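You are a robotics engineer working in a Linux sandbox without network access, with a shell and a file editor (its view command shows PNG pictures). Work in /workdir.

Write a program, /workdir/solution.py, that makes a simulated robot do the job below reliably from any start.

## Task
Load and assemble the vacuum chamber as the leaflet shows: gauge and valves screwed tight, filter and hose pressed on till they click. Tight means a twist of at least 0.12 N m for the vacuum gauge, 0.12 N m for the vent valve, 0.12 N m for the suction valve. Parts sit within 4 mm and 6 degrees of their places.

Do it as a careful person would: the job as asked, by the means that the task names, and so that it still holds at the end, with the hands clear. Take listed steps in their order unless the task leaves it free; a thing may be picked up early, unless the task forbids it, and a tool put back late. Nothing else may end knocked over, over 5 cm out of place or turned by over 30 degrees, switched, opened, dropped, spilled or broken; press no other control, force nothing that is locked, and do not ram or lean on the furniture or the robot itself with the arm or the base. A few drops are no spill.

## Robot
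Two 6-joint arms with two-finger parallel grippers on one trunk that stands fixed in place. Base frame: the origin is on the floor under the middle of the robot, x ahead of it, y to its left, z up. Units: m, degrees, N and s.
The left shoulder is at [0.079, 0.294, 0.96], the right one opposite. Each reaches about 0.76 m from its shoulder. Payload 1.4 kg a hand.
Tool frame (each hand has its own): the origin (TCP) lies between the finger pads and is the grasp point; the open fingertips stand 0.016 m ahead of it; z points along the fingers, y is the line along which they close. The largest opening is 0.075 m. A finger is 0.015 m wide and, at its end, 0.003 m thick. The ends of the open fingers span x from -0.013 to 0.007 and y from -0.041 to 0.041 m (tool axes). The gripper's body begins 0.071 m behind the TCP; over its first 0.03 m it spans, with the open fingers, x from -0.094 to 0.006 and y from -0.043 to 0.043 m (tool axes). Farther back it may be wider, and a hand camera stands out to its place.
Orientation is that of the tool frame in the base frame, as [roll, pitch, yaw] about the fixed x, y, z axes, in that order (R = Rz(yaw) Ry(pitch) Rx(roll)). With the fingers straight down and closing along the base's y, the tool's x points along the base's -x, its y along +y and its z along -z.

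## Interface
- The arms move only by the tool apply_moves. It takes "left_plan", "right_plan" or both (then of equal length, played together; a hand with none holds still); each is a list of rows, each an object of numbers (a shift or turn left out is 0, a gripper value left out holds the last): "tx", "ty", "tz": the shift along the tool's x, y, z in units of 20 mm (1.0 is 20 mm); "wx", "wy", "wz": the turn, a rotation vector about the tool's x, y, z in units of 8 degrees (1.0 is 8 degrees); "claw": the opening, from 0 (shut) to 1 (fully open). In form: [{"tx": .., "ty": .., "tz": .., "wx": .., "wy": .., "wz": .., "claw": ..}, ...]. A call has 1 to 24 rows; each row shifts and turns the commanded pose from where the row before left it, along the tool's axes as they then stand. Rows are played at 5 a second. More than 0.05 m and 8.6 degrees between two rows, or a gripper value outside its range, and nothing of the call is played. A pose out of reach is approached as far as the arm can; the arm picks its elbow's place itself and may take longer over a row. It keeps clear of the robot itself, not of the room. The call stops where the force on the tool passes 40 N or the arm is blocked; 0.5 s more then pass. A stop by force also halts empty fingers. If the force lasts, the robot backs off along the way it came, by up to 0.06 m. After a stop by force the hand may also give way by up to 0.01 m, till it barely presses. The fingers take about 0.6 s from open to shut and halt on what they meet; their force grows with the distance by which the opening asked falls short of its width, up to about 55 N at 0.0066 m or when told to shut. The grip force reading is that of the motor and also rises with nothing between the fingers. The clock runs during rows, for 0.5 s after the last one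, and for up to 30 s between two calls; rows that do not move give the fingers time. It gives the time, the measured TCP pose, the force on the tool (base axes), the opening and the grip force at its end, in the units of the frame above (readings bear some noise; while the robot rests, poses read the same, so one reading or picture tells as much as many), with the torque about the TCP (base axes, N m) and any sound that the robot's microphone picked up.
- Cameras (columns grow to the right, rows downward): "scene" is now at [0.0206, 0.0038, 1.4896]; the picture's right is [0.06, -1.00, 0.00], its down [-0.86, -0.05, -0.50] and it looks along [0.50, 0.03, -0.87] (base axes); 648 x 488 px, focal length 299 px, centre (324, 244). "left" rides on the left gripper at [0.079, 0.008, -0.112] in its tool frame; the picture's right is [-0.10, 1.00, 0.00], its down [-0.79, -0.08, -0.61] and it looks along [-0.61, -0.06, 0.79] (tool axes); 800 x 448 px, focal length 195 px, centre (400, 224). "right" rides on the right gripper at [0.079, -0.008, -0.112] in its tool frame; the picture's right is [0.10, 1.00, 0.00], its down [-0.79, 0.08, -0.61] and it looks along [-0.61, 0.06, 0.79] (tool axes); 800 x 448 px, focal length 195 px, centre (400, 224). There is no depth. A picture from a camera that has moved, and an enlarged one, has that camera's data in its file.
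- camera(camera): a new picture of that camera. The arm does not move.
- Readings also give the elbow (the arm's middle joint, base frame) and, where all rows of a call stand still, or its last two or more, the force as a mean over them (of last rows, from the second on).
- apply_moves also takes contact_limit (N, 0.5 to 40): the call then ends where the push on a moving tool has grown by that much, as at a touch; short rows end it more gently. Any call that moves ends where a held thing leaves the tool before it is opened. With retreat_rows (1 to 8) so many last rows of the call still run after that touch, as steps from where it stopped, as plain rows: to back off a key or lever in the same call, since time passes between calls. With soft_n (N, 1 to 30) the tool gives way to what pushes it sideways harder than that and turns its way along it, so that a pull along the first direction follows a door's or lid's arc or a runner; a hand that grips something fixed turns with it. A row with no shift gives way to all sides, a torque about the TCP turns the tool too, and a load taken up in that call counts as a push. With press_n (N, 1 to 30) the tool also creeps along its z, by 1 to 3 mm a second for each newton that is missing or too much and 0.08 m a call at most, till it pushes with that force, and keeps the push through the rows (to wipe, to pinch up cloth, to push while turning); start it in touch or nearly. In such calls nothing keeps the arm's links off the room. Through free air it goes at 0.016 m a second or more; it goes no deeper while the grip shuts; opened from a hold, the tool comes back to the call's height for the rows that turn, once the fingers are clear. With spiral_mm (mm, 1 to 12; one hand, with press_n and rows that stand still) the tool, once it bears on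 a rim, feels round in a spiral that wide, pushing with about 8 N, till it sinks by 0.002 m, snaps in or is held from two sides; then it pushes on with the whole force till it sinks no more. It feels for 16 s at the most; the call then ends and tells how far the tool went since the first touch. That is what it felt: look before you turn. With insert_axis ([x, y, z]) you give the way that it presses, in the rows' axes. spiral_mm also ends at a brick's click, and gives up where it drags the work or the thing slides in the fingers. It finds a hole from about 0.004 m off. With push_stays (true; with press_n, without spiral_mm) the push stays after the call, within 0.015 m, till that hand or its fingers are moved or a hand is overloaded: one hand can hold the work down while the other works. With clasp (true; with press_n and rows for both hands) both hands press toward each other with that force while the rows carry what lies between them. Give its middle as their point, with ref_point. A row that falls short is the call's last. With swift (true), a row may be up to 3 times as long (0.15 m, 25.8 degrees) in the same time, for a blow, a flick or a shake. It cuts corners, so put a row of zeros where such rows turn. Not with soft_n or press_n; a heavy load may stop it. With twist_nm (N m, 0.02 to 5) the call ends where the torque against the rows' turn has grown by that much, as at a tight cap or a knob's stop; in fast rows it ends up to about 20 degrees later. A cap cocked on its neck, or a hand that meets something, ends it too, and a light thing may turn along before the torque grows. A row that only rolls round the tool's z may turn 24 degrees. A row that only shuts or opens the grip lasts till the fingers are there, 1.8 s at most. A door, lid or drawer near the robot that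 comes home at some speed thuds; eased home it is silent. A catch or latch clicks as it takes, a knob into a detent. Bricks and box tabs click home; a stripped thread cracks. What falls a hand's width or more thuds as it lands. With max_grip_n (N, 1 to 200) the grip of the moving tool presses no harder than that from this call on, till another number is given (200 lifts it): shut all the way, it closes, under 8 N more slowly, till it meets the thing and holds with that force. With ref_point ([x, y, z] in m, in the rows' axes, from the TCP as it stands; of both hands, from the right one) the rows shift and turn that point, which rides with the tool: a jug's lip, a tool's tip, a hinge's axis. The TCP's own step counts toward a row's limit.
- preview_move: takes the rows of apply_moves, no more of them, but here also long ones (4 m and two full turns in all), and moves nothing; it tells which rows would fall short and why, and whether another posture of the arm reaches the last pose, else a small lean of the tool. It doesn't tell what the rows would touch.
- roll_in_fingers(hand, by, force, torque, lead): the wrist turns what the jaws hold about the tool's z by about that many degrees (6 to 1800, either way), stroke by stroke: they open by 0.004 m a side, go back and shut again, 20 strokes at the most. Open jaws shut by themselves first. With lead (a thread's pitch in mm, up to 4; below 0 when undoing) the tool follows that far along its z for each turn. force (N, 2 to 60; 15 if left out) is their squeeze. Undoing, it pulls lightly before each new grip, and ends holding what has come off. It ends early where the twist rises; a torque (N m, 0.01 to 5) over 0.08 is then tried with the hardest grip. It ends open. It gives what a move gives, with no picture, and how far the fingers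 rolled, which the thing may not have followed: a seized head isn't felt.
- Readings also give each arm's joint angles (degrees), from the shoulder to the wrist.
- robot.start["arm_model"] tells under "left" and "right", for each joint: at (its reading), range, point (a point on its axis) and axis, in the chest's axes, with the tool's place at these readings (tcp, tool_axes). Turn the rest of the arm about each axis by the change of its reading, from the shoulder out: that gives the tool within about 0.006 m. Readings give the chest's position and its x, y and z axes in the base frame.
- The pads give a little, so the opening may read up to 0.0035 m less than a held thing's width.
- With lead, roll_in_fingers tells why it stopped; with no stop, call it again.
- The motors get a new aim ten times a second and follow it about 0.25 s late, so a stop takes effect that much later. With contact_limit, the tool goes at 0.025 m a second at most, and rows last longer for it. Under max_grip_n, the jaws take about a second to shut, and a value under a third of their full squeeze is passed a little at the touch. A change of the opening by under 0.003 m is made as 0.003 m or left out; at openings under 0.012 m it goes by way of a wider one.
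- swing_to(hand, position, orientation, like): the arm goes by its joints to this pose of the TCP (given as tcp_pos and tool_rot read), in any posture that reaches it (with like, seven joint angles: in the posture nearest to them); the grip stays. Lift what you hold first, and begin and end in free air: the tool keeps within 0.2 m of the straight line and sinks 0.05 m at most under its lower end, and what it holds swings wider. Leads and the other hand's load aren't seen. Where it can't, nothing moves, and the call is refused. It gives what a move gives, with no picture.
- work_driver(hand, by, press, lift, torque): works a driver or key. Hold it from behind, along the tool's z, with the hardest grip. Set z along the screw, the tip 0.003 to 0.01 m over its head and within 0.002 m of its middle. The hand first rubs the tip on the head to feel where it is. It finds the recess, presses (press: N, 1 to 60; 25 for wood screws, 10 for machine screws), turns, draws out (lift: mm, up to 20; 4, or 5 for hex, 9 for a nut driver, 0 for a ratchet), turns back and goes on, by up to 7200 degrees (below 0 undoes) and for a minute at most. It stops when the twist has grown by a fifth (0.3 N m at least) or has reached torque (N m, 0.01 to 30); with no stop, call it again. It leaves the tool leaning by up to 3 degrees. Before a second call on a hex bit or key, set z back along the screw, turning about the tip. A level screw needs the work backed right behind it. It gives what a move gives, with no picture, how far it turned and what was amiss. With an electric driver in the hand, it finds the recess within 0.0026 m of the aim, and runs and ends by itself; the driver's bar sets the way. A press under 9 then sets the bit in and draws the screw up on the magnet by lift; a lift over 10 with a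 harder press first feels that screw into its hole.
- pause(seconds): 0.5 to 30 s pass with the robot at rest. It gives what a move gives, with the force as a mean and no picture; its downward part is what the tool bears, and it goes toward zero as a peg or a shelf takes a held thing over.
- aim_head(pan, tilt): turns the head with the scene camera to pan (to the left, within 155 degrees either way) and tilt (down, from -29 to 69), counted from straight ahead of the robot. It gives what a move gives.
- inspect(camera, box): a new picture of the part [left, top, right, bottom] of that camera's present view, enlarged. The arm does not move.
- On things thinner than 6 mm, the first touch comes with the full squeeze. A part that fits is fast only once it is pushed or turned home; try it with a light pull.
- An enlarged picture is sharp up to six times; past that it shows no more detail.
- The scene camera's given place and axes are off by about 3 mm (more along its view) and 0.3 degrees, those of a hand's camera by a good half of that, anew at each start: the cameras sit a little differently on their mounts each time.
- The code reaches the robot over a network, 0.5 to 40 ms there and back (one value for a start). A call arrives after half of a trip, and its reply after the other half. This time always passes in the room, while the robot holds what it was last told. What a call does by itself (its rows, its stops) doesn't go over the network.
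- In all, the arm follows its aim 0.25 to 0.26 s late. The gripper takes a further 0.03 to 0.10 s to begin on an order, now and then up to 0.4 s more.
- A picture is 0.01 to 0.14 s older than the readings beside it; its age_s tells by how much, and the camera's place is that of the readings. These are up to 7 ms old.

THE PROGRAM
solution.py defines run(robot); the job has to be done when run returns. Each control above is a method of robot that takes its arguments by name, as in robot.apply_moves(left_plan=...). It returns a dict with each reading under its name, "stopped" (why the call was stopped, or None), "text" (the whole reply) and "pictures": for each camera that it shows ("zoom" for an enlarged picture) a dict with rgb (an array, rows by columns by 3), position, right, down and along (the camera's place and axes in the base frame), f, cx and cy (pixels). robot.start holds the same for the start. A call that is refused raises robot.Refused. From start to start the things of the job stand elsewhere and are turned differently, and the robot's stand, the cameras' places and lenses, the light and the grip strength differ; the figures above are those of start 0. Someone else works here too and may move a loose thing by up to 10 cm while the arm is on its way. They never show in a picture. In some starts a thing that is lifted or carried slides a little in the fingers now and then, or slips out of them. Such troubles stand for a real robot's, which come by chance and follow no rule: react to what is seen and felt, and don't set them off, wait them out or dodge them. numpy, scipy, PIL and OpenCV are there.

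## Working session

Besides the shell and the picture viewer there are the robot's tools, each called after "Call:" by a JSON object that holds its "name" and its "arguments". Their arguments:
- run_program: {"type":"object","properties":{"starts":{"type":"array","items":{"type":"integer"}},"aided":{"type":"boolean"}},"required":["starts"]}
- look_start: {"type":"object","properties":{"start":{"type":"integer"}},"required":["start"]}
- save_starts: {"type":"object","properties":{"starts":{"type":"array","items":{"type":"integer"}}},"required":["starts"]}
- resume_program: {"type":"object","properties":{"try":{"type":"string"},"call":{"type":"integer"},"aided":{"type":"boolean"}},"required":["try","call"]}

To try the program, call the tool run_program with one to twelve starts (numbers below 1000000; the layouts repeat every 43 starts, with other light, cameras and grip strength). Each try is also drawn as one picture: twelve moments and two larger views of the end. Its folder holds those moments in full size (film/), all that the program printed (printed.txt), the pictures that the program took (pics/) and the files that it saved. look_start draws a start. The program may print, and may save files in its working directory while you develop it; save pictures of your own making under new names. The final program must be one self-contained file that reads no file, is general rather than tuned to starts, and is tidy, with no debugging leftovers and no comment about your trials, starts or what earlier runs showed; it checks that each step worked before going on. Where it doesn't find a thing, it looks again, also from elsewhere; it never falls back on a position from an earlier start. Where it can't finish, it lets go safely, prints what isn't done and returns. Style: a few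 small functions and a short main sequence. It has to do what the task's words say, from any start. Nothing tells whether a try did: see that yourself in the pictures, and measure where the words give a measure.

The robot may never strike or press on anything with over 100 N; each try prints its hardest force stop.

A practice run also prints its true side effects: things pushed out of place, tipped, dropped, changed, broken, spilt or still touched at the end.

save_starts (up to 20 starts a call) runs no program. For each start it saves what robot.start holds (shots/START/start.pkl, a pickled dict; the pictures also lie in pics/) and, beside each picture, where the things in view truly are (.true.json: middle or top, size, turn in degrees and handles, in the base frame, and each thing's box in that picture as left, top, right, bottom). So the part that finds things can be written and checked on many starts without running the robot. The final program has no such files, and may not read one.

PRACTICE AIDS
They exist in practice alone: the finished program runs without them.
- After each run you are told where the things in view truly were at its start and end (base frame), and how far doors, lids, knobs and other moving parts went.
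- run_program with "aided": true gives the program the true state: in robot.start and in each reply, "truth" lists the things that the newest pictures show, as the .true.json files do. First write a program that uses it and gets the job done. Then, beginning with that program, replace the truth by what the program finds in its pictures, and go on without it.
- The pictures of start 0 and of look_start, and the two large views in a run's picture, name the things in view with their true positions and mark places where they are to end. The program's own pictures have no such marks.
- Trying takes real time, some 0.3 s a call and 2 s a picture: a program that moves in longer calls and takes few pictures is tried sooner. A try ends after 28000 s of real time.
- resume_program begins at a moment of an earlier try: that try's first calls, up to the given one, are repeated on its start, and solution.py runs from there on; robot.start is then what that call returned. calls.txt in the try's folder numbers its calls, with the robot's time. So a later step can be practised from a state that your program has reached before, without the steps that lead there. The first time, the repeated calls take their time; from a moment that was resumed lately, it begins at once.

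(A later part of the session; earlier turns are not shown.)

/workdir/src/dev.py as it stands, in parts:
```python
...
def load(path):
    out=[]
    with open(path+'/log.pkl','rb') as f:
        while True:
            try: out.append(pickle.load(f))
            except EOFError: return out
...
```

```bash
cd /workdir && for d in runs/032* runs/034* runs/035*; do echo "$d: $(grep -c DONE $d/out.txt) done; $(grep cpu $d/out.txt); $(grep TROUBLE $d/out.txt | sed 's/.*TROUBLE in [a-z_]* //' | uniq | sed 's/the //g' | cut -c1-42 | tr '\n' ';')"; done 2>/dev/null | cut -c1-420
```

```text
runs/032_start13: 6 done; [202 561s] cpu 218; right arm was stopped: out of reach;a pose is out of right arm's reach;
runs/032_start14: 8 done; [885 1887s] cpu 433; left arm was stopped: stopped in row 8 (le;no hand can take filter toward its place;no hand can take coupler toward its place;lid is not where it was;coupler is not where it was;lid is not where it was;
runs/032_start17: 0 done; ; no hand can take coupler toward its place;
runs/032_start19:  done; ; 
runs/032_start20: 7 done; [670 1514s] cpu 423; suction valve did not come up;vent valve has slid in fingers;right arm was stopped: stopped in row 5 (r;vent valve does not find its place on lid;vent valve is not where it was;
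runs/032_start21: 7 done; [627 1466s] cpu 424; a pose is out of left arm's reach;no hand can take coupler toward its place;a pose is out of left arm's reach;gauge does not stand on its stud;
runs/032_start22:  done; ; 
runs/032_start23: 5 done; [664 1839s] cpu 672; first cup is not where it was;gauge is not where it was;
runs/032_start24: 0 done; ; 
runs/032_start25: 8 done; [786 1682s] cpu 343; no hand can take filter toward its place;coupler is not where it was;no hand can take filter toward its place;coupler is not where it was;no hand can take filter toward its place;coupler is not where it was;a pose is out of right arm's reach;
runs/032_start4:  done; ; 
runs/032_start8: 0 done; ; carrier is not where it was;
runs/034_start13: 7 done; [883 1643s] cpu 460; vent valve does not stand on its stud;lid is not where it was;vent valve is not where it was;no hand can take vent valve toward its pla;no hand can get at vent valve;no hand can take vent valve toward its pla;no hand can get at vent valve;
runs/034_start14: 10 done; [771 1446s] cpu 245; 
runs/034_start20: 5 done; [496 1152s] cpu 403; gauge is not where it was;a pose is out of right arm's reach;lid is not where it was;suction valve is not where it was;lid is not where it was;suction valve is not where it was;
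runs/034_start21: 4 done; [767 1164s] cpu 504; second cup is not where it was;
runs/034_start25: 10 done; [874 1638s] cpu 281; first cup is not where it was;no hand can take filter toward its place;coupler is not where it was;no hand can take coupler toward its place;
runs/034_start3: 9 done; [965 1768s] cpu 325; no hand can take vent valve toward its pla;vent valve has slipped out of fingers;lid is not where it was;
runs/034_start5: 9 done; [1050 1984s] cpu 385; fingers missed gasket;filter is not where it was;no hand can take coupler toward its place;filter does not find its place on lid;coupler is not where it was;no hand can take coupler toward its place;coupler cannot be set down as it is held;
runs/034_start7: 10 done; [853 1567s] cpu 338; gauge is not where it was;
runs/035_start1: 6 done; [707 1496s] cpu 416; second cup is not where it was;fingers missed gasket;gauge has left its stud;vent valve does not find its place on lid;left hand was stopped;lid is not where it was;no hand can take gauge toward its place;no hand can get at gauge;lid is not where it was;
runs/035_start10: 9 done; [1013 1901s] cpu 578; fingers missed gasket;suction valve is not where it was;no hand can take vent valve toward its pla;fingers missed vent valve;no hand can take vent valve toward its pla;coupler is not where it was;
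runs/035_start15: 5 done; [543 1099s] cpu 380; no hand can take gauge toward its place;lid is not where it was;vent valve does not find its place on lid;gauge is not where it was;suction valve is not where it was;vent valve does not find its place on lid;a pose is out of right arm's reach;suction valve is not where it was;
runs/035_start19: 7 done; [646 1259s] cpu 433; first cup is not where it was;no hand can take gauge toward its place;no hand can get at gauge;a pose is out of left arm's reach;no hand can take gauge toward its place;a pose is out of left arm's reach;no hand can take gauge toward its place;a pose is out of left arm's reach;no hand can take gauge toward its place;a pose is out of left arm's reach;no hand can take gauge
runs/035_start2: 7 done; [778 1608s] cpu 381; gauge is not where it was;a pose is out of right arm's reach;lid is not where it was;
runs/035_start26: 6 done; [966 1904s] cpu 588; suction valve is not seen in its place;suction valve does not stand on its stud;lid is not where it was;no hand can take suction valve toward its ;no hand can get at suction valve;lid is not where it was;suction valve does not stand on its stud;lid is not where it was;
runs/035_start31: 3 done; [308 702s] cpu 469; fingers missed hose;second cup is not where it was;no hand can take gasket toward its place;
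runs/035_start6: 8 done; [970 1900s] cpu 491; a pose is out of right arm's reach;fingers missed vent valve;a pose is out of right arm's reach;fingers missed vent valve;filter does not find its place on lid;no hand can take coupler toward its place;fingers missed coupler;no hand can take filter toward its place;
runs/035_start64: 7 done; [821 1578s] cpu 486; suction valve is not seen in its place;suction valve does not stand on its stud;a pose is out of right arm's reach;lid is not where it was;fingers missed lid;no hand can take suction valve toward its ;no hand can get at suction valve;no hand can take suction valve toward its ;no hand can get at suction valve;no hand can take suction valve toward its ;no hand can get at s
```

```bash
cd /workdir && cat > gs1.py <<'E'
import pickle,numpy as np
R=pickle.load(open('v/bench_g.pkl','rb'))
rows=[(i,r) for s in R for i,r in enumerate(s)]
print(len(rows), np.mean([len(r['gs']) for i,r in rows]), np.mean([r['cpu'] for i,r in rows]))
G=0.002,0.015,0.001
def val(g): return g[2]-G[0]*g[1]-(0 if g[0] is None else G[1]+G[2]*abs(g[0]))
for name in sorted({r['name'] for i,r in rows}):
    X=[r for i,r in rows if r['name']==name and len(r['gs'])>3]
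    sh=np.array([max(r['gs'][:2],key=val)[2]/max(r['gs'][:2],key=val)[3] for r in X]); win=np.array([np.argmax([val(g) for g in r['gs']]) for r in X])
    print(name,len(X),'share when later guess wins',np.sort(sh[win>2]).round(2),'\n   guess 2 wins',np.sort(sh[win==2]).round(2),'\n   else pct',np.percentile(sh[win<2],[10,25,50,75]).round(2))
    X=[r for i,r in rows if r['name']==name]
    d=np.array([(r['gs'][0][2]/r['gs'][0][3],val(r['gs'][1])-val(r['gs'][0])) for r in X])
    for lo,hi in ((-1,.3),(.3,.4),(.4,.5),(.5,.6),(.6,1)):
        m=(d[:,0]>lo)&(d[:,0]<=hi); print('   share0',lo,hi,m.sum(),'moved wins by >3mm',(d[m,1]>0.003).sum(),'>8',(d[m,1]>0.008).sum())
E
python gs1.py
```

```text
575 6.024347826086957 2.4905062713965216
coupler 28 share when later guess wins [0.36] 
   guess 2 wins [0.38] 
   else pct [0.37 0.48 0.57 0.6 ]
   share0 -1 0.3 3 moved wins by >3mm 1 >8 1
   share0 0.3 0.4 10 moved wins by >3mm 0 >8 0
   share0 0.4 0.5 6 moved wins by >3mm 0 >8 0
   share0 0.5 0.6 25 moved wins by >3mm 0 >8 0
   share0 0.6 1 31 moved wins by >3mm 0 >8 0
filter 21 share when later guess wins [] 
   guess 2 wins [0.35] 
   else pct [0.3  0.32 0.36 0.42]
   share0 -1 0.3 12 moved wins by >3mm 2 >8 2
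   share0 0.3 0.4 32 moved wins by >3mm 1 >8 0
   share0 0.4 0.5 17 moved wins by >3mm 0 >8 0
   share0 0.5 0.6 5 moved wins by >3mm 0 >8 0
   share0 0.6 1 2 moved wins by >3mm 0 >8 0
gauge 42 share when later guess wins [0.01 0.12 0.16 0.29 0.42 0.45] 
   guess 2 wins [0.17 0.24 0.48 0.52 0.6  0.67] 
   else pct [0.33 0.38 0.49 0.67]
   share0 -1 0.3 11 moved wins by >3mm 9 >8 8
   share0 0.3 0.4 19 moved wins by >3mm 3 >8 3
   share0 0.4 0.5 23 moved wins by >3mm 2 >8 1
   share0 0.5 0.6 29 moved wins by >3mm 2 >8 1
   share0 0.6 1 46 moved wins by >3mm 0 >8 0
suction valve 44 share when later guess wins [0.01 0.16 0.25 0.32] 
   guess 2 wins [0.3  0.36 0.38 0.4  0.46 0.57] 
   else pct [0.38 0.43 0.49 0.54]
   share0 -1 0.3 21 moved wins by >3mm 16 >8 15
   share0 0.3 0.4 14 moved wins by >3mm 1 >8 1
   share0 0.4 0.5 72 moved wins by >3mm 0 >8 0
   share0 0.5 0.6 47 moved wins by >3mm 0 >8 0
   share0 0.6 1 3 moved wins by >3mm 0 >8 0
vent valve 41 share when later guess wins [0.11 0.19 0.32 0.32 0.34] 
   guess 2 wins [0.22 0.36 0.4  0.44] 
   else pct [0.27 0.34 0.42 0.45]
   share0 -1 0.3 26 moved wins by >3mm 16 >8 15
   share0 0.3 0.4 22 moved wins by >3mm 1 >8 1
   share0 0.4 0.5 80 moved wins by >3mm 1 >8 0
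   share0 0.5 0.6 19 moved wins by >3mm 0 >8 0
   share0 0.6 1 0 moved wins by >3mm 0 >8 0
```

```bash
cd /workdir && cat > gs2.py <<'E'
import pickle,numpy as np
R=pickle.load(open('v/bench_g.pkl','rb'))
G=0.002,0.015,0.001
def val(g): return g[2]-G[0]*g[1]-(0 if g[0] is None else G[1]+G[2]*abs(g[0]))
print('first looks: winner, share of best of first 3, gain')
for s in R:
    r=s[0]; w=int(np.argmax([val(g) for g in r['gs']])); b=max(r['gs'][:3],key=val)
    if w>2: print(r['name'],r['f'][5:30],w,round(b[2]/b[3],2),round(b[2],3),round(r['gs'][w][2],3),'tilt %.0f->%.0f true %.0f'%(b[4],r['gs'][w][4],r['true']))
X=[]
for s in R:
    for a,r in zip(s,s[1:]):
        g=r['gs']; b=max([g[0],g[2]],key=val); X.append((b[2]/a['sharp'],val(g[1])-val(b)))
X=np.array(X)
for lo,hi in ((-9,.6),(.6,.8),(.8,.9),(.9,.95),(.95,1.05),(1.05,9)):
    m=(X[:,0]>lo)&(X[:,0]<=hi); print(lo,hi,m.sum(),(X[m,1]>0.003).sum(),(X[m,1]>0.008).sum())
for name in sorted({s[0]['name'] for s in R}): print(name,np.percentile([s[0]['sharp'] for s in R if s[0]['name']==name],[0,10,50,90]).round(3))
E
python gs2.py
```

```text
first looks: winner, share of best of first 3, gain
vent valve 032_start20/case_0386_ins 3 0.32 0.068 0.105 tilt 58->56 true 56
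vent valve 034_start13/case_0593_ins 3 0.19 0.061 0.151 tilt 4->13 true 13
vent valve 034_start20/case_0353_ins 4 0.11 0.024 0.122 tilt 70->79 true 79
coupler 034_start25/case_0843_ins 3 0.36 0.038 0.062 tilt 89->93 true 91
vent valve 034_start3/case_0540_insp 3 0.34 0.111 0.15 tilt 97->92 true 91
vent valve 034_start3/case_0557_insp 3 0.32 0.089 0.12 tilt 92->91 true 91
suction valve 035_start1/case_0326_insp 12 0.01 0.002 0.097 tilt 114->89 true 90
gauge 035_start1/case_0629_insp 6 0.12 0.061 0.139 tilt 3->9 true 6
gauge 035_start2/case_0773_insp 12 0.16 0.097 0.222 tilt 15->49 true 6
gauge 035_start6/case_0224_insp 4 0.42 0.294 0.46 tilt 2->1 true 1
suction valve 035_start64/case_0630_ins 3 0.25 0.077 0.105 tilt 6->12 true 13
-9 0.6 14 10 10
0.6 0.8 15 0 0
0.8 0.9 29 0 0
0.9 0.95 36 0 0
0.95 1.05 236 2 2
1.05 9 93 1 0
coupler [0.052 0.062 0.133 0.154]
filter [0.027 0.039 0.049 0.067]
gauge [0.12  0.142 0.268 0.476]
suction valve [0.092 0.107 0.146 0.167]
vent valve [0.062 0.095 0.12  0.151]
```

```bash
cd /workdir && sed -n '/^def inspect_part/,/^def inspect_chamber/p' old/src6/i_job.py | tail -45; cat seq.py; cat ed.py
```

```text
def inspect_part(bench, arm, part):
    """Measures a loose part with the hand's camera."""
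    picture = arm.look(part.middle + (part.hull - part.middle) * (1 + 0.02 / part.radius))
    blockers, before, middle = bench.blockers(part), part.T, part.middle
    score, T = settle(picture, part, blockers, 8, 10 if part.level else 180), part.T
    for tilts in (part.rests, PROPPED * (not part.level)):
        if tilts and score < (0.45 if part.level else 0.65 if tilts is part.rests else 0.5):
            anew = try_at(picture, part, middle, 0.03, before[2, 3] if part.level else middle[2] - 0.014, blockers, tilts)
            score, T = (anew, part.T) if anew > score else (score, T)
    part.T, part.score = T if score > 0.33 else before, score
    if score <= 0.33:
        raise Trouble(f'the {part.name} is not where it was')
    part.sharp = agreement(picture, part, blockers)


def fit_load(picture, part, T, blockers):
    """Fits a part in the hand to the picture, from the pose T on; gives how well its edges agree, and its pose."""
    part.T, keyed = T, len(part.spins) > 1
    fit([picture], [part], {part: spread(6, 8 * keyed, 4, 4)}, blockers, (8, 4, 2))
    if keyed and not part.level:
        spin_to_fit(picture, part, blockers, 45)
    fit([picture], [part], {part: spread(3, 5 * keyed, 2, 2)}, blockers, (2, 1, 0.5))
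    return agreement(picture, part, blockers), part.T


def inspect_load(bench, arm):
    """Measures how the part lies in the fingers; if it fits worse than before, it may have slid."""
    part, best = arm.load, (0, None)
    part.T = arm.tool @ arm.held
    picture, blockers = arm.look(part.middle + (part.hull - part.middle) * (1 + 0.006 / part.radius)), bench.blockers(part)
    for k, slide in enumerate(SLIDES):
        sharp, T = fit_load(picture, part, arm.tool @ slide @ arm.held, blockers)
        best = (sharp, T) if sharp > best[0] * 1.08 else best
        if best[0] > max(0.85 * part.sharp, 0.35):
            break
    part.sharp, part.T = best if best[0] > 0.3 else (0, arm.tool @ arm.held)
    if not part.sharp:
        raise Trouble(f'the {part.name} has slid in the fingers')
    arm.held = inv(arm.tool) @ part.T


def inspect_chamber(bench, arm, base, doubt=0.004):
"""in-hand sequences from saved cases"""
from case import *
import os
def sequences():
    if os.path.exists('v/seqs.pkl'): return pickle.load(open('v/seqs.pkl','rb'))
    out=[]
    for run in sorted(glob.glob('runs/03[2-9]_start*')):
        last=None
        for f in sorted(glob.glob(run+'/case_*inspect_load.pkl')):
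            name,blob,taken,truth=pickle.load(open(f,'rb')); B,a,k,_=L(io.BytesIO(blob)).load(); arm=a[1]; p=arm.load
            key=(p.name,arm.hand,p.origin.tobytes())
            t=[t for t in truth if t['name']==TRUE.get(p.name,p.name)]
            if key!=last: out.append([]); last=key
            out[-1].append(dict(f=f,name=p.name,tool=arm.tool,held=arm.held,t=t and min(t,key=lambda t:length(t['centre']-arm.tool[:3,3])),w=arm.width,pivot=p.pivot,sharp=getattr(p,'sharp',0)))
    pickle.dump(out,open('v/seqs.pkl','wb')); return out
if __name__=='__main__':
    for s in sequences():
        if s[0]['name'] not in STUDS or not all(e['t'] for e in s): continue
        h=s[0]['held']; row=[]
        for e in s:
            T=e['tool']@h; d=carry(inv(e['tool']),e['t']['centre'])-carry(h,e['pivot'])
            row.append((angle(T[:3,2],UP),e['t']['tilt'],d*1000,e['w']*1000))
        if max(abs(r[0]-r[1]) for r in row)>4.5:
            print(s[0]['f'][6:].replace('_start',':').replace('/case_',' ')[:12],s[0]['name'][:4],' '.join('%.0f/%d'%r[:2] for r in row[:14]),'w',round(row[0][3],1),round(row[-1][3],1))
    print(len([s for s in sequences() if s[0]['name'] in STUDS]))
def sub(path,old,new,count=1):
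    s=open('/workdir/'+path).read(); assert old in s,(path,old); open('/workdir/'+path,'w').write(s.replace(old,new,count))
```

```bash
cd /workdir && grep -l "spiral" *.py old/* old/*/* 2>/dev/null | head; grep -l "spiral" runs/*/calls.txt 2>/dev/null | head; cat st1.py; python st1.py 2>&1 | tail -70 | cut -c1-200
```

```text
x7.py
import re,glob,sys
import numpy as np
for f in sorted(glob.glob('runs/03[2-5]_start*/out.txt')):
    L=open(f).read().split('\n'); rows=[]; cur=None
    for l in L:
        m=re.match(r'\[(\d+) (\d+)s\]',l)
        if not m: continue
        n=int(m.group(1))
        a=re.search(r'< approach (\S+(?: valve)?) .*pitch (-?\d+) yaw.*hold (\[.*\]) -> (\w+) \[(.*)\] pitch (-?\d+)',l)
        if a: last=a
        if '> line_up' in l and 'lid' in l and (cur is None or cur['done']):
            cur=dict(n=n,name=last.group(1),pitch=int(last.group(6)),pp=int(last.group(2)),loads=[],ch=[],tries=0,done=False,t0=int(m.group(2)),out='',w=0); rows.append(cur)
        if cur and not cur['done']:
            if '> line_up' in l: cur['tries']+=1
            b=re.search(r"< inspect_load.*\[([\d.]+)\]', '\[(.*?)\] tilt (\d+)/(\d+)', 'w ([\d.]+)",l)
            if b: cur['loads'].append((float(b.group(1)),np.array(b.group(2).split(),float),int(b.group(3)),int(b.group(4)))); cur['w']=b.group(5)
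            c=re.search(r"< inspect_chamber.*', '\[(.*?)\] tilt.*rel \[(.*?)\]",l)
            if c: cur['ch'].append((np.array(c.group(1).split(),float),np.array(c.group(2).split(),float)))
            if 'TROUBLE' in l: cur['out']=l.split('TROUBLE in ')[1][:50]; cur['done']=True; cur['t']=int(m.group(2))-cur['t0']
            if '> tighten' in l or '> push_home' in l: cur['done']=True; cur['t']=int(m.group(2))-cur['t0']; cur['out']='ok'
        elif cur and cur['out']=='ok':
            if 'TROUBLE' in l: cur['out']='then '+l.split('TROUBLE in ')[1][:50]
            if 'DONE' in l: cur['out']='DONE'
    for r in rows:
        if not r['loads'] or not r['ch']: continue
        s,e,te,tt=r['loads'][-1]
        print(f.split('/')[1][1:].replace('_start',':'),r['n'],r['name'][:4],'%+d'%r['pitch'],'x%d'%r['tries'],'%ds'%r.get('t',-1),'w',r['w'],'s%.2f'%s,'tilt %d/%d'%(te,tt),(e-r['ch'][-1][0])[:2].round(0),r['ch'][-1][1].round(0),r['out'])
34:13 403 suct -50 x1 31s w 25.8 s0.66 tilt 2/0 [-1. -2.] [-47. -28.  20.] DONE
34:13 542 vent -50 x1 38s w 25.8 s0.54 tilt 3/0 [ 0. -0.] [ 49. -27.  26.] then tighten the vent valve does not stand on its stud
34:13 593 vent +10 x1 66s w 24.7 s0.63 tilt 1/1 [ -7. -13.] [ 48. -29.  33.] inspect_chamber the lid is not where it was
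34:14 214 gaug +10 x1 40s w 46.2 s0.73 tilt 0/0 [-0. -0.] [ 0. 56. 25.] DONE
34:14 348 suct -50 x1 37s w 25.8 s0.67 tilt 2/0 [ 0. -1.] [-49. -29.  25.] DONE
34:14 500 vent -50 x1 30s w 25.8 s0.68 tilt 1/0 [0. 0.] [ 48. -28.  25.] DONE
34:14 652 filt -50 x2 108s w 16.8 s0.63 tilt 6/9 [2. 1.] [ 48. -27.  64.] DONE
34:14 725 coup -60 x1 23s w 20.7 s0.80 tilt 2/1 [ 6. -4.] [-49. -28.  65.] DONE
34:20 267 suct -50 x2 113s w 20.5 s0.66 tilt 12/12 [3. 2.] [-48. -31.  30.] stand_on a pose is out of the right arm's reach
34:20 353 vent -40 x1 16s w 26.3 s0.54 tilt 1/4 [ 2. 12.] [ 53. -23.  54.] inspect_chamber the lid is not where it was
34:20 431 vent -50 x1 23s w 25.2 s0.58 tilt 1/2 [ 2. 10.] [ 48. -28.  35.] inspect_chamber the lid is not where it was
34:25 249 gaug +30 x1 29s w 46.4 s0.71 tilt 1/0 [ 0. -0.] [-0. 56. 26.] DONE
34:25 428 suct -50 x1 44s w 25.7 s0.64 tilt 2/0 [-1. -1.] [-48. -28.  21.] DONE
34:25 549 vent -50 x1 35s w 25.8 s0.69 tilt 1/0 [0. 0.] [ 48. -28.  23.] DONE
34:25 696 coup -60 x1 25s w 20.8 s0.84 tilt 1/1 [ 4. -6.] [-49. -29.  66.] then inspect_part the coupler is not where it was
34:25 758 filt -50 x1 53s w 16.9 s0.65 tilt 2/2 [1. 0.] [ 48. -28.  63.] DONE
34:25 843 coup +50 x1 40s w 20.3 s0.77 tilt 0/1 [0. 8.] [-49. -28.  65.] DONE
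34:3 235 gaug +20 x1 23s w 46.5 s0.70 tilt 1/0 [ 1. -0.] [ 0. 57. 25.] DONE
34:3 377 suct -50 x1 36s w 25.8 s0.61 tilt 2/0 [ 0. -0.] [-48. -28.  25.] DONE
34:3 557 vent -50 x1 39s w 25.8 s0.67 tilt 1/0 [0. 1.] [ 48. -28.  23.] DONE
34:3 700 filt -60 x1 32s w 16.5 s0.68 tilt 2/0 [ 1. -1.] [ 50. -28.  61.] DONE
34:3 736 coup -50 x3 55s w 21.0 s0.68 tilt 6/12 [ 0. -6.] [-46. -32.  60.] inspect_chamber the lid is not where it was
34:5 272 gaug +20 x1 43s w 46.4 s0.69 tilt 0/0 [0. 1.] [-0. 56. 25.] DONE
34:5 401 suct -50 x2 84s w 20.3 s0.66 tilt 3/0 [2. 0.] [-48. -27.  21.] DONE
34:5 556 vent -60 x1 36s w 25.7 s0.65 tilt 1/0 [0. 1.] [ 47. -27.  24.] DONE
34:5 759 filt -50 x5 120s w 16.8 s0.58 tilt 0/1 [ 0. -1.] [ 48. -29.  88.] stand_on the filter does not find its place on the
34:5 861 coup -60 x1 37s w 20.7 s0.79 tilt 1/1 [ 3. -7.] [-49. -27.  65.] then inspect_part the coupler is not where it was
34:5 911 filt -50 x1 33s w 16.8 s0.61 tilt 2/1 [-0.  0.] [ 49. -28.  70.] DONE
34:7 351 suct -50 x1 39s w 26.0 s0.64 tilt 2/0 [-1. -1.] [-48. -28.  22.] DONE
34:7 476 vent -50 x1 33s w 22.8 s0.68 tilt 0/0 [0. 0.] [ 49. -28.  24.] DONE
34:7 636 gaug -30 x2 47s w 46.5 s0.88 tilt 1/0 [1. 0.] [-1. 57. 24.] DONE
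34:7 769 filt +50 x1 27s w 16.1 s0.81 tilt 1/1 [ 0. -1.] [ 49. -28.  64.] DONE
34:7 801 coup -60 x1 37s w 20.7 s0.57 tilt 1/1 [-1. -6.] [-49. -28.  64.] DONE
35:1 267 gaug +30 x1 48s w 46.2 s0.76 tilt 0/0 [ 0. -0.] [ 1. 56. 26.] then tighten the gauge has left its stud
35:1 348 suct -50 x1 39s w 25.9 s0.70 tilt 2/0 [ 1. -0.] [-49. -28.  25.] DONE
35:1 508 vent -60 x5 146s w 25.9 s0.44 tilt 1/10 [ 0. -2.] [ 49. -29.  32.] stand_on the vent valve does not find its place on
35:10 250 gaug +10 x1 24s w 46.4 s0.68 tilt 1/0 [-0.  0.] [ 0. 56. 26.] DONE
35:10 577 suct -50 x1 36s w 25.8 s0.70 tilt 2/0 [-0. -2.] [-48. -28.  22.] DONE
35:10 773 vent -60 x1 32s w 23.2 s0.70 tilt 2/0 [-2.  0.] [ 48. -30.  26.] DONE
35:10 909 filt -60 x1 31s w 16.7 s0.82 tilt 1/1 [-0.  2.] [ 48. -29.  64.] DONE
35:10 943 coup -60 x1 26s w 20.5 s0.84 tilt 1/2 [-6.  6.] [-49. -28.  65.] then inspect_part the coupler is not where it was
35:10 991 coup -70 x1 26s w 20.9 s0.85 tilt 1/2 [-8.  1.] [-49. -28.  64.] ok
35:15 213 suct +50 x2 45s w 26.1 s0.73 tilt 4/3 [ 2. -1.] [-46. -29.  28.] inspect_chamber the lid is not where it was
35:15 263 vent -50 x5 92s w 25.8 s0.73 tilt 0/1 [ 145. -162.] [ 48. -28.  34.] stand_on the vent valve does not find its place on
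35:15 410 vent -50 x5 104s w 25.8 s0.74 tilt 0/1 [ 145. -159.] [ 49. -28.  33.] stand_on the vent valve does not find its place on
35:15 514 gaug -40 x1 21s w 46.4 s0.76 tilt 4/4 [ 144. -161.] [-4. 66. 31.] line_up a pose is out of the right arm's reach
35:19 264 suct -50 x1 58s w 25.8 s0.70 tilt 3/0 [-0. -1.] [-48. -28.  23.] DONE
35:19 394 vent -60 x1 51s w 25.8 s0.59 tilt 2/0 [-1.  1.] [ 49. -28.  23.] DONE
35:2 238 suct -50 x1 39s w 25.9 s0.55 tilt 2/0 [-0.  0.] [-49. -29.  23.] DONE
35:2 357 vent -50 x1 36s w 25.7 s0.68 tilt 1/0 [-1.  1.] [ 49. -28.  25.] DONE
35:2 474 gaug -30 x1 32s w 46.4 s0.71 tilt 16/12 [0. 2.] [-22. 105.   9.] line_up a pose is out of the right arm's reach
35:2 516 gaug -60 x1 20s w 46.4 s0.81 tilt 0/1 [-1.  0.] [-2. 55. 34.] line_up a pose is out of the right arm's reach
35:2 551 gaug -60 x1 21s w 46.4 s0.74 tilt 11/10 [-1.  1.] [-11.  81.  18.] line_up a pose is out of the right arm's reach
35:2 587 gaug -60 x1 30s w 46.4 s0.83 tilt 0/1 [0. 1.] [-1. 58. 34.] line_up a pose is out of the right arm's reach
35:2 628 gaug -60 x2 76s w 46.4 s0.82 tilt 0/1 [ 1. -0.] [ 1. 54. 34.] stand_on a pose is out of the right arm's reach
35:2 718 gaug -50 x1 48s w 47.3 s0.78 tilt 12/7 [-2. -1.] [ 1. 55. 32.] inspect_chamber the lid is not where it was
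35:26 232 gaug +20 x1 31s w 46.5 s0.72 tilt 1/0 [-0.  1.] [-2. 56. 29.] DONE
35:26 385 suct -50 x1 45s w 25.8 s0.68 tilt 1/2 [-2.  1.] [-48. -27.  28.] then sits the suction valve is not seen in its place
35:26 437 vent -50 x4 104s w 20.3 s0.61 tilt 13/11 [-4. -4.] [ 42. -35.  29.] inspect_chamber the lid is not where it was
35:26 700 suct -50 x1 30s w 25.6 s0.68 tilt 2/0 [ 0. -2.] [-47. -27.  20.] then inspect_chamber the lid is not where it was
35:26 889 suct +10 x1 43s w 20.5 s0.68 tilt 2/0 [ 0. -0.] [-48. -27.  25.] ok
35:6 224 gaug -40 x1 47s w 46.7 s0.80 tilt 1/4 [1. 0.] [-0. 56. 34.] stand_on a pose is out of the right arm's reach
35:6 273 suct -70 x1 42s w 25.8 s0.62 tilt 1/0 [-1.  0.] [-49. -28.  28.] DONE
35:6 512 gaug +10 x1 24s w 46.7 s0.67 tilt 0/0 [ 1. -0.] [-0. 56. 24.] DONE
35:6 643 vent -50 x1 36s w 21.5 s0.70 tilt 1/0 [1. 0.] [ 48. -28.  24.] DONE
35:6 779 filt -50 x5 291s w 16.8 s0.79 tilt 3/57 [ 80. -57.] [ 50. -26.  89.] stand_on the filter does not find its place on the
35:64 211 gaug +40 x1 37s w 46.2 s0.55 tilt 1/0 [ 0. -1.] [-0. 57. 24.] DONE
35:64 360 suct -50 x1 28s w 25.9 s0.50 tilt 1/6 [-1.  0.] [-49. -28.  27.] then sits the suction valve is not seen in its place
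35:64 424 vent -50 x1 28s w 25.5 s0.66 tilt 1/0 [-1.  0.] [ 48. -29.  25.] DONE
35:64 532 suct -60 x1 23s w 20.0 s0.61 tilt 0/0 [-1.  0.] [-48. -28.  25.] stand_on a pose is out of the right arm's reach
```

```bash
cd /workdir && cat x7.py; cat runs/036_start2/out.txt | cut -c1-220 | tail -40; cat runs/036_start2/calls.txt | tail -12 | cut -c1-200
```

```text
def rel(part):
    T=R.inspect(camera=A.hand,box=[200,100,600,324]).get('truth'); lid=[t for t in T if t['name']=='chamber lid']; p=true_of(part,T)
    if not lid or not p: return 'unseen'
    lid=lid[0]; d=turn(UP,-lid['yaw'])@(np.array(p['centre'])-lid['centre'])
    return 'rel %s tilt %s yaw %s lid %s %s %s'%(mm(d-[*stud_of(part,0)[:2,3],0]),p['tilt'],p['yaw'],mm(lid['centre']),lid['yaw'],lid['tilt'])
def resumed(bench,tag):
    global A
    arm=A=[a for a in bench.arms if a.load][0]; part=arm.load; lid=bench.parts['lid']
    inspect_load(bench,arm)
    grasp,goal=best_move(bench,[Grasp(arm,part,inv(arm.held),arm.width,arm.width,0)],[(lid.T@o,c) for o,c in any_turn(stud_of(part,25.5))])
    offset=inv(lid.T)@goal; line_up(bench,arm,lid,offset); place=lid.T@offset; held=arm.held
    def state(tag): say(tag,'tool',mm(arm.tool[:3,3]-(place@inv(held))[:3,3]),'F',arm.reply[arm.hand+'_wrist_force'],'w %.1f'%(1000*arm.width),rel(part))
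    for dx,dy in ((0,0),(2.5,0),(0,3),(-3.5,0),(0,-4.5)):
        P=shifted(place,[dx/1000,dy/1000,0]); arm.creep(shifted(P,0.01*UP)@inv(held),0.0008,held[:3,3]); state('hover %s %s'%(dx,dy))
        arm.line(shifted(P,-0.002*UP)@inv(held),0.002); state('down')
        t=R.t; r=arm.play([arm.aim]*2,press_n=4,spiral_mm=5,insert_axis=(-arm.tool[2,:3]).round(4).tolist()); say('spiral',r,R.t-t,txt(arm.reply)); state('spiral')
        arm.recover(''); state('resync')
        z=arm.tool[2,3]; arm.rise(0.01); state('pull %.1f'%(1000*(arm.tool[2,3]-z)))
    arm.creep(shifted(place,0.01*UP)@inv(held),0.0008,held[:3,3])
    for deg in (0,8,16,30,45):
        arm.line(shifted(spun(place,0) if not deg else spun(place,-last),-0.002*UP)@inv(held),0.002); last=deg
        arm.line(spun(place,-deg)@inv(held),0.002,3); arm.relax(); state('turned %d'%deg)
        z=arm.tool[2,3]; arm.rise(0.01); state('pull %.1f'%(1000*(arm.tool[2,3]-z)))
[66 772s] hover 0 -4.5 tool [ 0.  -4.8  9.3] F [0.2, -0.2, -0.3] w 25.1 rel [ 7.1  2.7 47. ] tilt 5 yaw 21.0 lid [364. -61. 842.] -89.0 0
[68 774s] down tool [ 0.1 -4.7 -2.4] F [-1.4, 0.5, 1.2] w 25.1 rel [ 7.1  2.7 36. ] tilt 5 yaw 21.0 lid [364. -61. 842.] -89.0 0
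[69 788s] TEXT the left tool went since the first touch: [-0.0101, 0.0022, -0.0002]
[69 788s] spiral None 14.799999999999955 the left tool went since the first touch: [-0.0101, 0.0022, -0.0002]
[70 788s] spiral tool [-10.   -2.8  -4.6] F [-3.0, -2.1, 5.0] w 25.1 rel [ 6.9 -7.3 36. ] tilt 1 yaw 22.0 lid [364. -61. 842.] -89.0 0
[72 789s] resync tool [-10.6  -4.1  -2.6] F [0.2, 0.2, -0.9] w 25.1 rel [ 6.9 -7.3 36. ] tilt 1 yaw 21.0 lid [364. -61. 842.] -89.0 0
[74 790s] pull 9.8 tool [-11.5  -3.5   7.2] F [0.2, -0.1, -3.2] w 25.1 rel [ 5.9 -8.3 46. ] tilt 1 yaw 21.0 lid [364. -61. 842.] -89.0 0
[79 797s] turned 0 tool [-0.7  0.3 -1.7] F [0.3, 0.4, -1.0] w 25.1 rel [ 2.1  2.8 36. ] tilt 5 yaw 21.0 lid [364. -61. 842.] -89.0 0
[81 798s] pull 7.8 tool [-1.   0.6  6.1] F [-0.7, 0.1, -2.6] w 25.1 rel [ 2.   1.8 44. ] tilt 5 yaw 20.0 lid [364. -61. 842.] -89.0 0
[85 801s] turned 8 tool [ 2.1 -1.1 -0.9] F [-2.5, 0.3, -1.2] w 25.1 rel [ 3.1  3.8 37. ] tilt 5 yaw 13.0 lid [364. -61. 842.] -89.0 0
[87 802s] pull 7.2 tool [ 3.5 -1.7  6.3] F [1.1, -0.2, -2.2] w 25.1 rel [ 4.1  4.8 44. ] tilt 5 yaw 13.0 lid [364. -61. 842.] -89.0 0
[88 803s] Traceback (most recent call last):
  File "solution.py", line 2116, in run
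    state=load_state(*RESUME); globals().get('resumed',go_on)(*state)
                               ~~~~~~~~~~~~~~~~~~~~~~~~~~~~~~^^^^^^^^
  File "solution.py", line 2147, in resumed
    arm.line(spun(place,-deg)@inv(held),0.002,3); arm.relax(); state('turned %d'%deg)
    ~~~~~~~~^^^^^^^^^^^^^^^^^^^^^^^^^^^^^^^^^^^^
  File "solution.py", line 2034, in line
    r=_line(self,goal,step,press,**o)
  File "solution.py", line 772, in line
    return self.play(self.aims_along(between([self.tool, goal], step, 7), press), **options)
                     ~~~~~~~~~~~~~~~^^^^^^^^^^^^^^^^^^^^^^^^^^^^^^^^^^^^^^^^^^^^
  File "solution.py", line 766, in aims_along
    raise Trouble(f'a pose is out of the {self.hand} arm\'s reach')
<run_path>.Trouble: a pose is out of the left arm's reach

[88 803s] cpu 4
[89 803s] END chamber pot [0. 0. 0.] -89.0 0
[89 803s] END cup carrier [ 0.  0. -2.] -89.0 0
[89 803s] END silicone cup [  1. -43.  -3.] 33.0 0
[89 803s] END silicone cup [-1. 42. -3.] -130.0 0
[89 803s] END rim gasket [ 0.  1. 39.] -51.0 0
[89 803s] END chamber lid [ 0.  2. 60.] -89.0 0
[89 803s] END vacuum gauge [ -44. -228.  -22.] -102.0 68
[89 803s] END vent valve [  71. -418.  -32.] -102.0 91
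[89 803s] END suction valve [-24.  46.  99.] 13.0 5
[89 803s] END air filter [ 179. -346.  -33.] 104.0 92
[89 803s] END hose coupler [-18. 363. -25.] 101.0 90
[89 803s] END fittings holder [ 102. -262.  -30.] -95.0 0
315 797.2 s apply_moves
316 797.2 s inspect
317 798.1 s apply_moves
318 798.2 s inspect
319 799.7 s apply_moves
320 800.6 s apply_moves
321 801.3 s apply_moves
322 801.3 s inspect
323 802.3 s apply_moves
324 802.3 s inspect
325 803.8 s apply_moves
326 803.8 s camera
```

```bash
cd /workdir && cat crop.py mont.py; python - <<'E'
import json,glob,numpy as np
for n in range(32):
    f=glob.glob('shots/%d/pics/*scene*.true.json'%n)
    if not f: print(n,'none'); continue
    T=json.load(open(f[0])); T=T if isinstance(T,list) else T.get('things',T)
    d={t['name']:np.array(t.get('centre',t.get('middle',t.get('top')))) for t in T}
    c=d.get('hose coupler'); 
    if c is None: print(n,'no coupler',list(d)); continue
    pump=[v for k,v in d.items() if 'pump' in k]
    print(n,'coupler',c.round(2),'pump',pump and pump[0][:2].round(2),*['%s %.2f'%(k.split()[-1],np.linalg.norm((d[k]-c)[:2])) for k in ('cup carrier','rim gasket','chamber lid','chamber pot') if k in d and np.linalg.norm((d[k]-c)[:2])<0.17])
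E
```

```text
import sys,cv2,glob,numpy as np
ims=[]
for s in sys.argv[1:]:
    f=glob.glob('shots/%s/pics/*scene.png'%s)[0]; im=cv2.imread(f)[10:330,90:590]; im=cv2.resize(cv2.convertScaleAbs(im,alpha=min(2,120/np.median(im))),None,fx=1.55,fy=1.55,interpolation=cv2.INTER_CUBIC); cv2.putText(im,s,(5,25),0,0.9,(0,255,255),2); ims.append(im)
ims+=[ims[0]*0]*(len(ims)%2); cv2.imwrite('v/m.jpg',np.vstack([np.hstack(ims[i:i+2]) for i in range(0,len(ims),2)]))
import sys, cv2, numpy as np
def mont(files, out, cols=2, scale=1.0):
    ims=[cv2.imread(f) if isinstance(f,str) else f for f in files]
    ims=[cv2.resize(i,None,fx=scale,fy=scale,interpolation=cv2.INTER_CUBIC if scale>1 else cv2.INTER_AREA) if scale!=1 else i for i in ims]
    h=max(i.shape[0] for i in ims); w=max(i.shape[1] for i in ims)
    rows=(len(ims)+cols-1)//cols
    M=np.zeros((rows*h,cols*w,3),np.uint8)
    for k,i in enumerate(ims):
        M[(k//cols)*h:(k//cols)*h+i.shape[0],(k%cols)*w:(k%cols)*w+i.shape[1]]=i
    cv2.imwrite(out,M)
if __name__=='__main__':
    mont(sys.argv[4:],sys.argv[1],int(sys.argv[2]),float(sys.argv[3]))
0 coupler [0.43 0.37 0.76] pump []
1 coupler [0.37 0.4  0.75] pump [] carrier 0.16
2 coupler [0.35 0.3  0.76] pump []
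3 coupler [0.37 0.45 0.75] pump []
4 coupler [0.4  0.44 0.76] pump []
5 coupler [0.56 0.   0.75] pump [] pot 0.16
6 coupler [0.2  0.35 0.75] pump [0.65 0.15]
7 coupler [0.3  0.46 0.75] pump [] carrier 0.12
8 coupler [0.49 0.49 0.75] pump []
9 coupler [0.28 0.38 0.75] pump [] carrier 0.15
10 coupler [0.26 0.35 0.75] pump [0.66 0.16]
11 coupler [0.24 0.43 0.75] pump [0.69 0.3 ] carrier 0.15
12 coupler [0.43 0.61 0.75] pump []
13 coupler [0.29 0.41 0.75] pump []
14 coupler [0.53 0.19 0.75] pump []
15 coupler [0.35 0.42 0.75] pump []
16 coupler [0.34 0.37 0.75] pump [0.67 0.12]
17 coupler [0.29 0.36 0.75] pump [0.73 0.17] carrier 0.15
18 coupler [0.3  0.42 0.75] pump [0.74 0.25]
19 coupler [0.55 0.21 0.75] pump [] gasket 0.13 pot 0.16
20 coupler [0.5  0.11 0.75] pump [] gasket 0.13
21 coupler [0.3  0.35 0.75] pump [] carrier 0.15
22 coupler [0.36 0.4  0.75] pump [] carrier 0.14
23 coupler [0.4  0.38 0.75] pump [] carrier 0.16
24 coupler [0.46 0.42 0.75] pump []
25 coupler [0.37 0.59 0.75] pump []
26 coupler [0.31 0.35 0.75] pump []
27 coupler [0.34 0.48 0.75] pump []
28 coupler [0.42 0.38 0.75] pump []
29 coupler [0.27 0.44 0.75] pump [0.67 0.23]
30 coupler [0.33 0.41 0.75] pump [] carrier 0.13
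31 coupler [0.25 0.01 0.75] pump [] carrier 0.13 pot 0.15
```

```bash
cd /workdir && python - <<'E'
import cv2,glob,numpy as np
def sheet(ns,out):
    ims=[]
    for s in ns:
        f=glob.glob('shots/%s/pics/*scene.png'%s)[0]; im=cv2.imread(f)[20:310,90:540]; im=cv2.convertScaleAbs(im,alpha=min(2,120/np.median(im))); im=cv2.resize(im,None,fx=1.1,fy=1.1,interpolation=cv2.INTER_CUBIC); cv2.putText(im,str(s),(5,25),0,0.9,(0,255,255),2); ims.append(im)
    cv2.imwrite(out,np.vstack([np.hstack(ims[i:i+4]) for i in range(0,len(ims),4)]),[1,88])
sheet(range(16),'v/m.jpg'); sheet(range(16,32),'v/m2.jpg')
E
```

```text
(no output)
```

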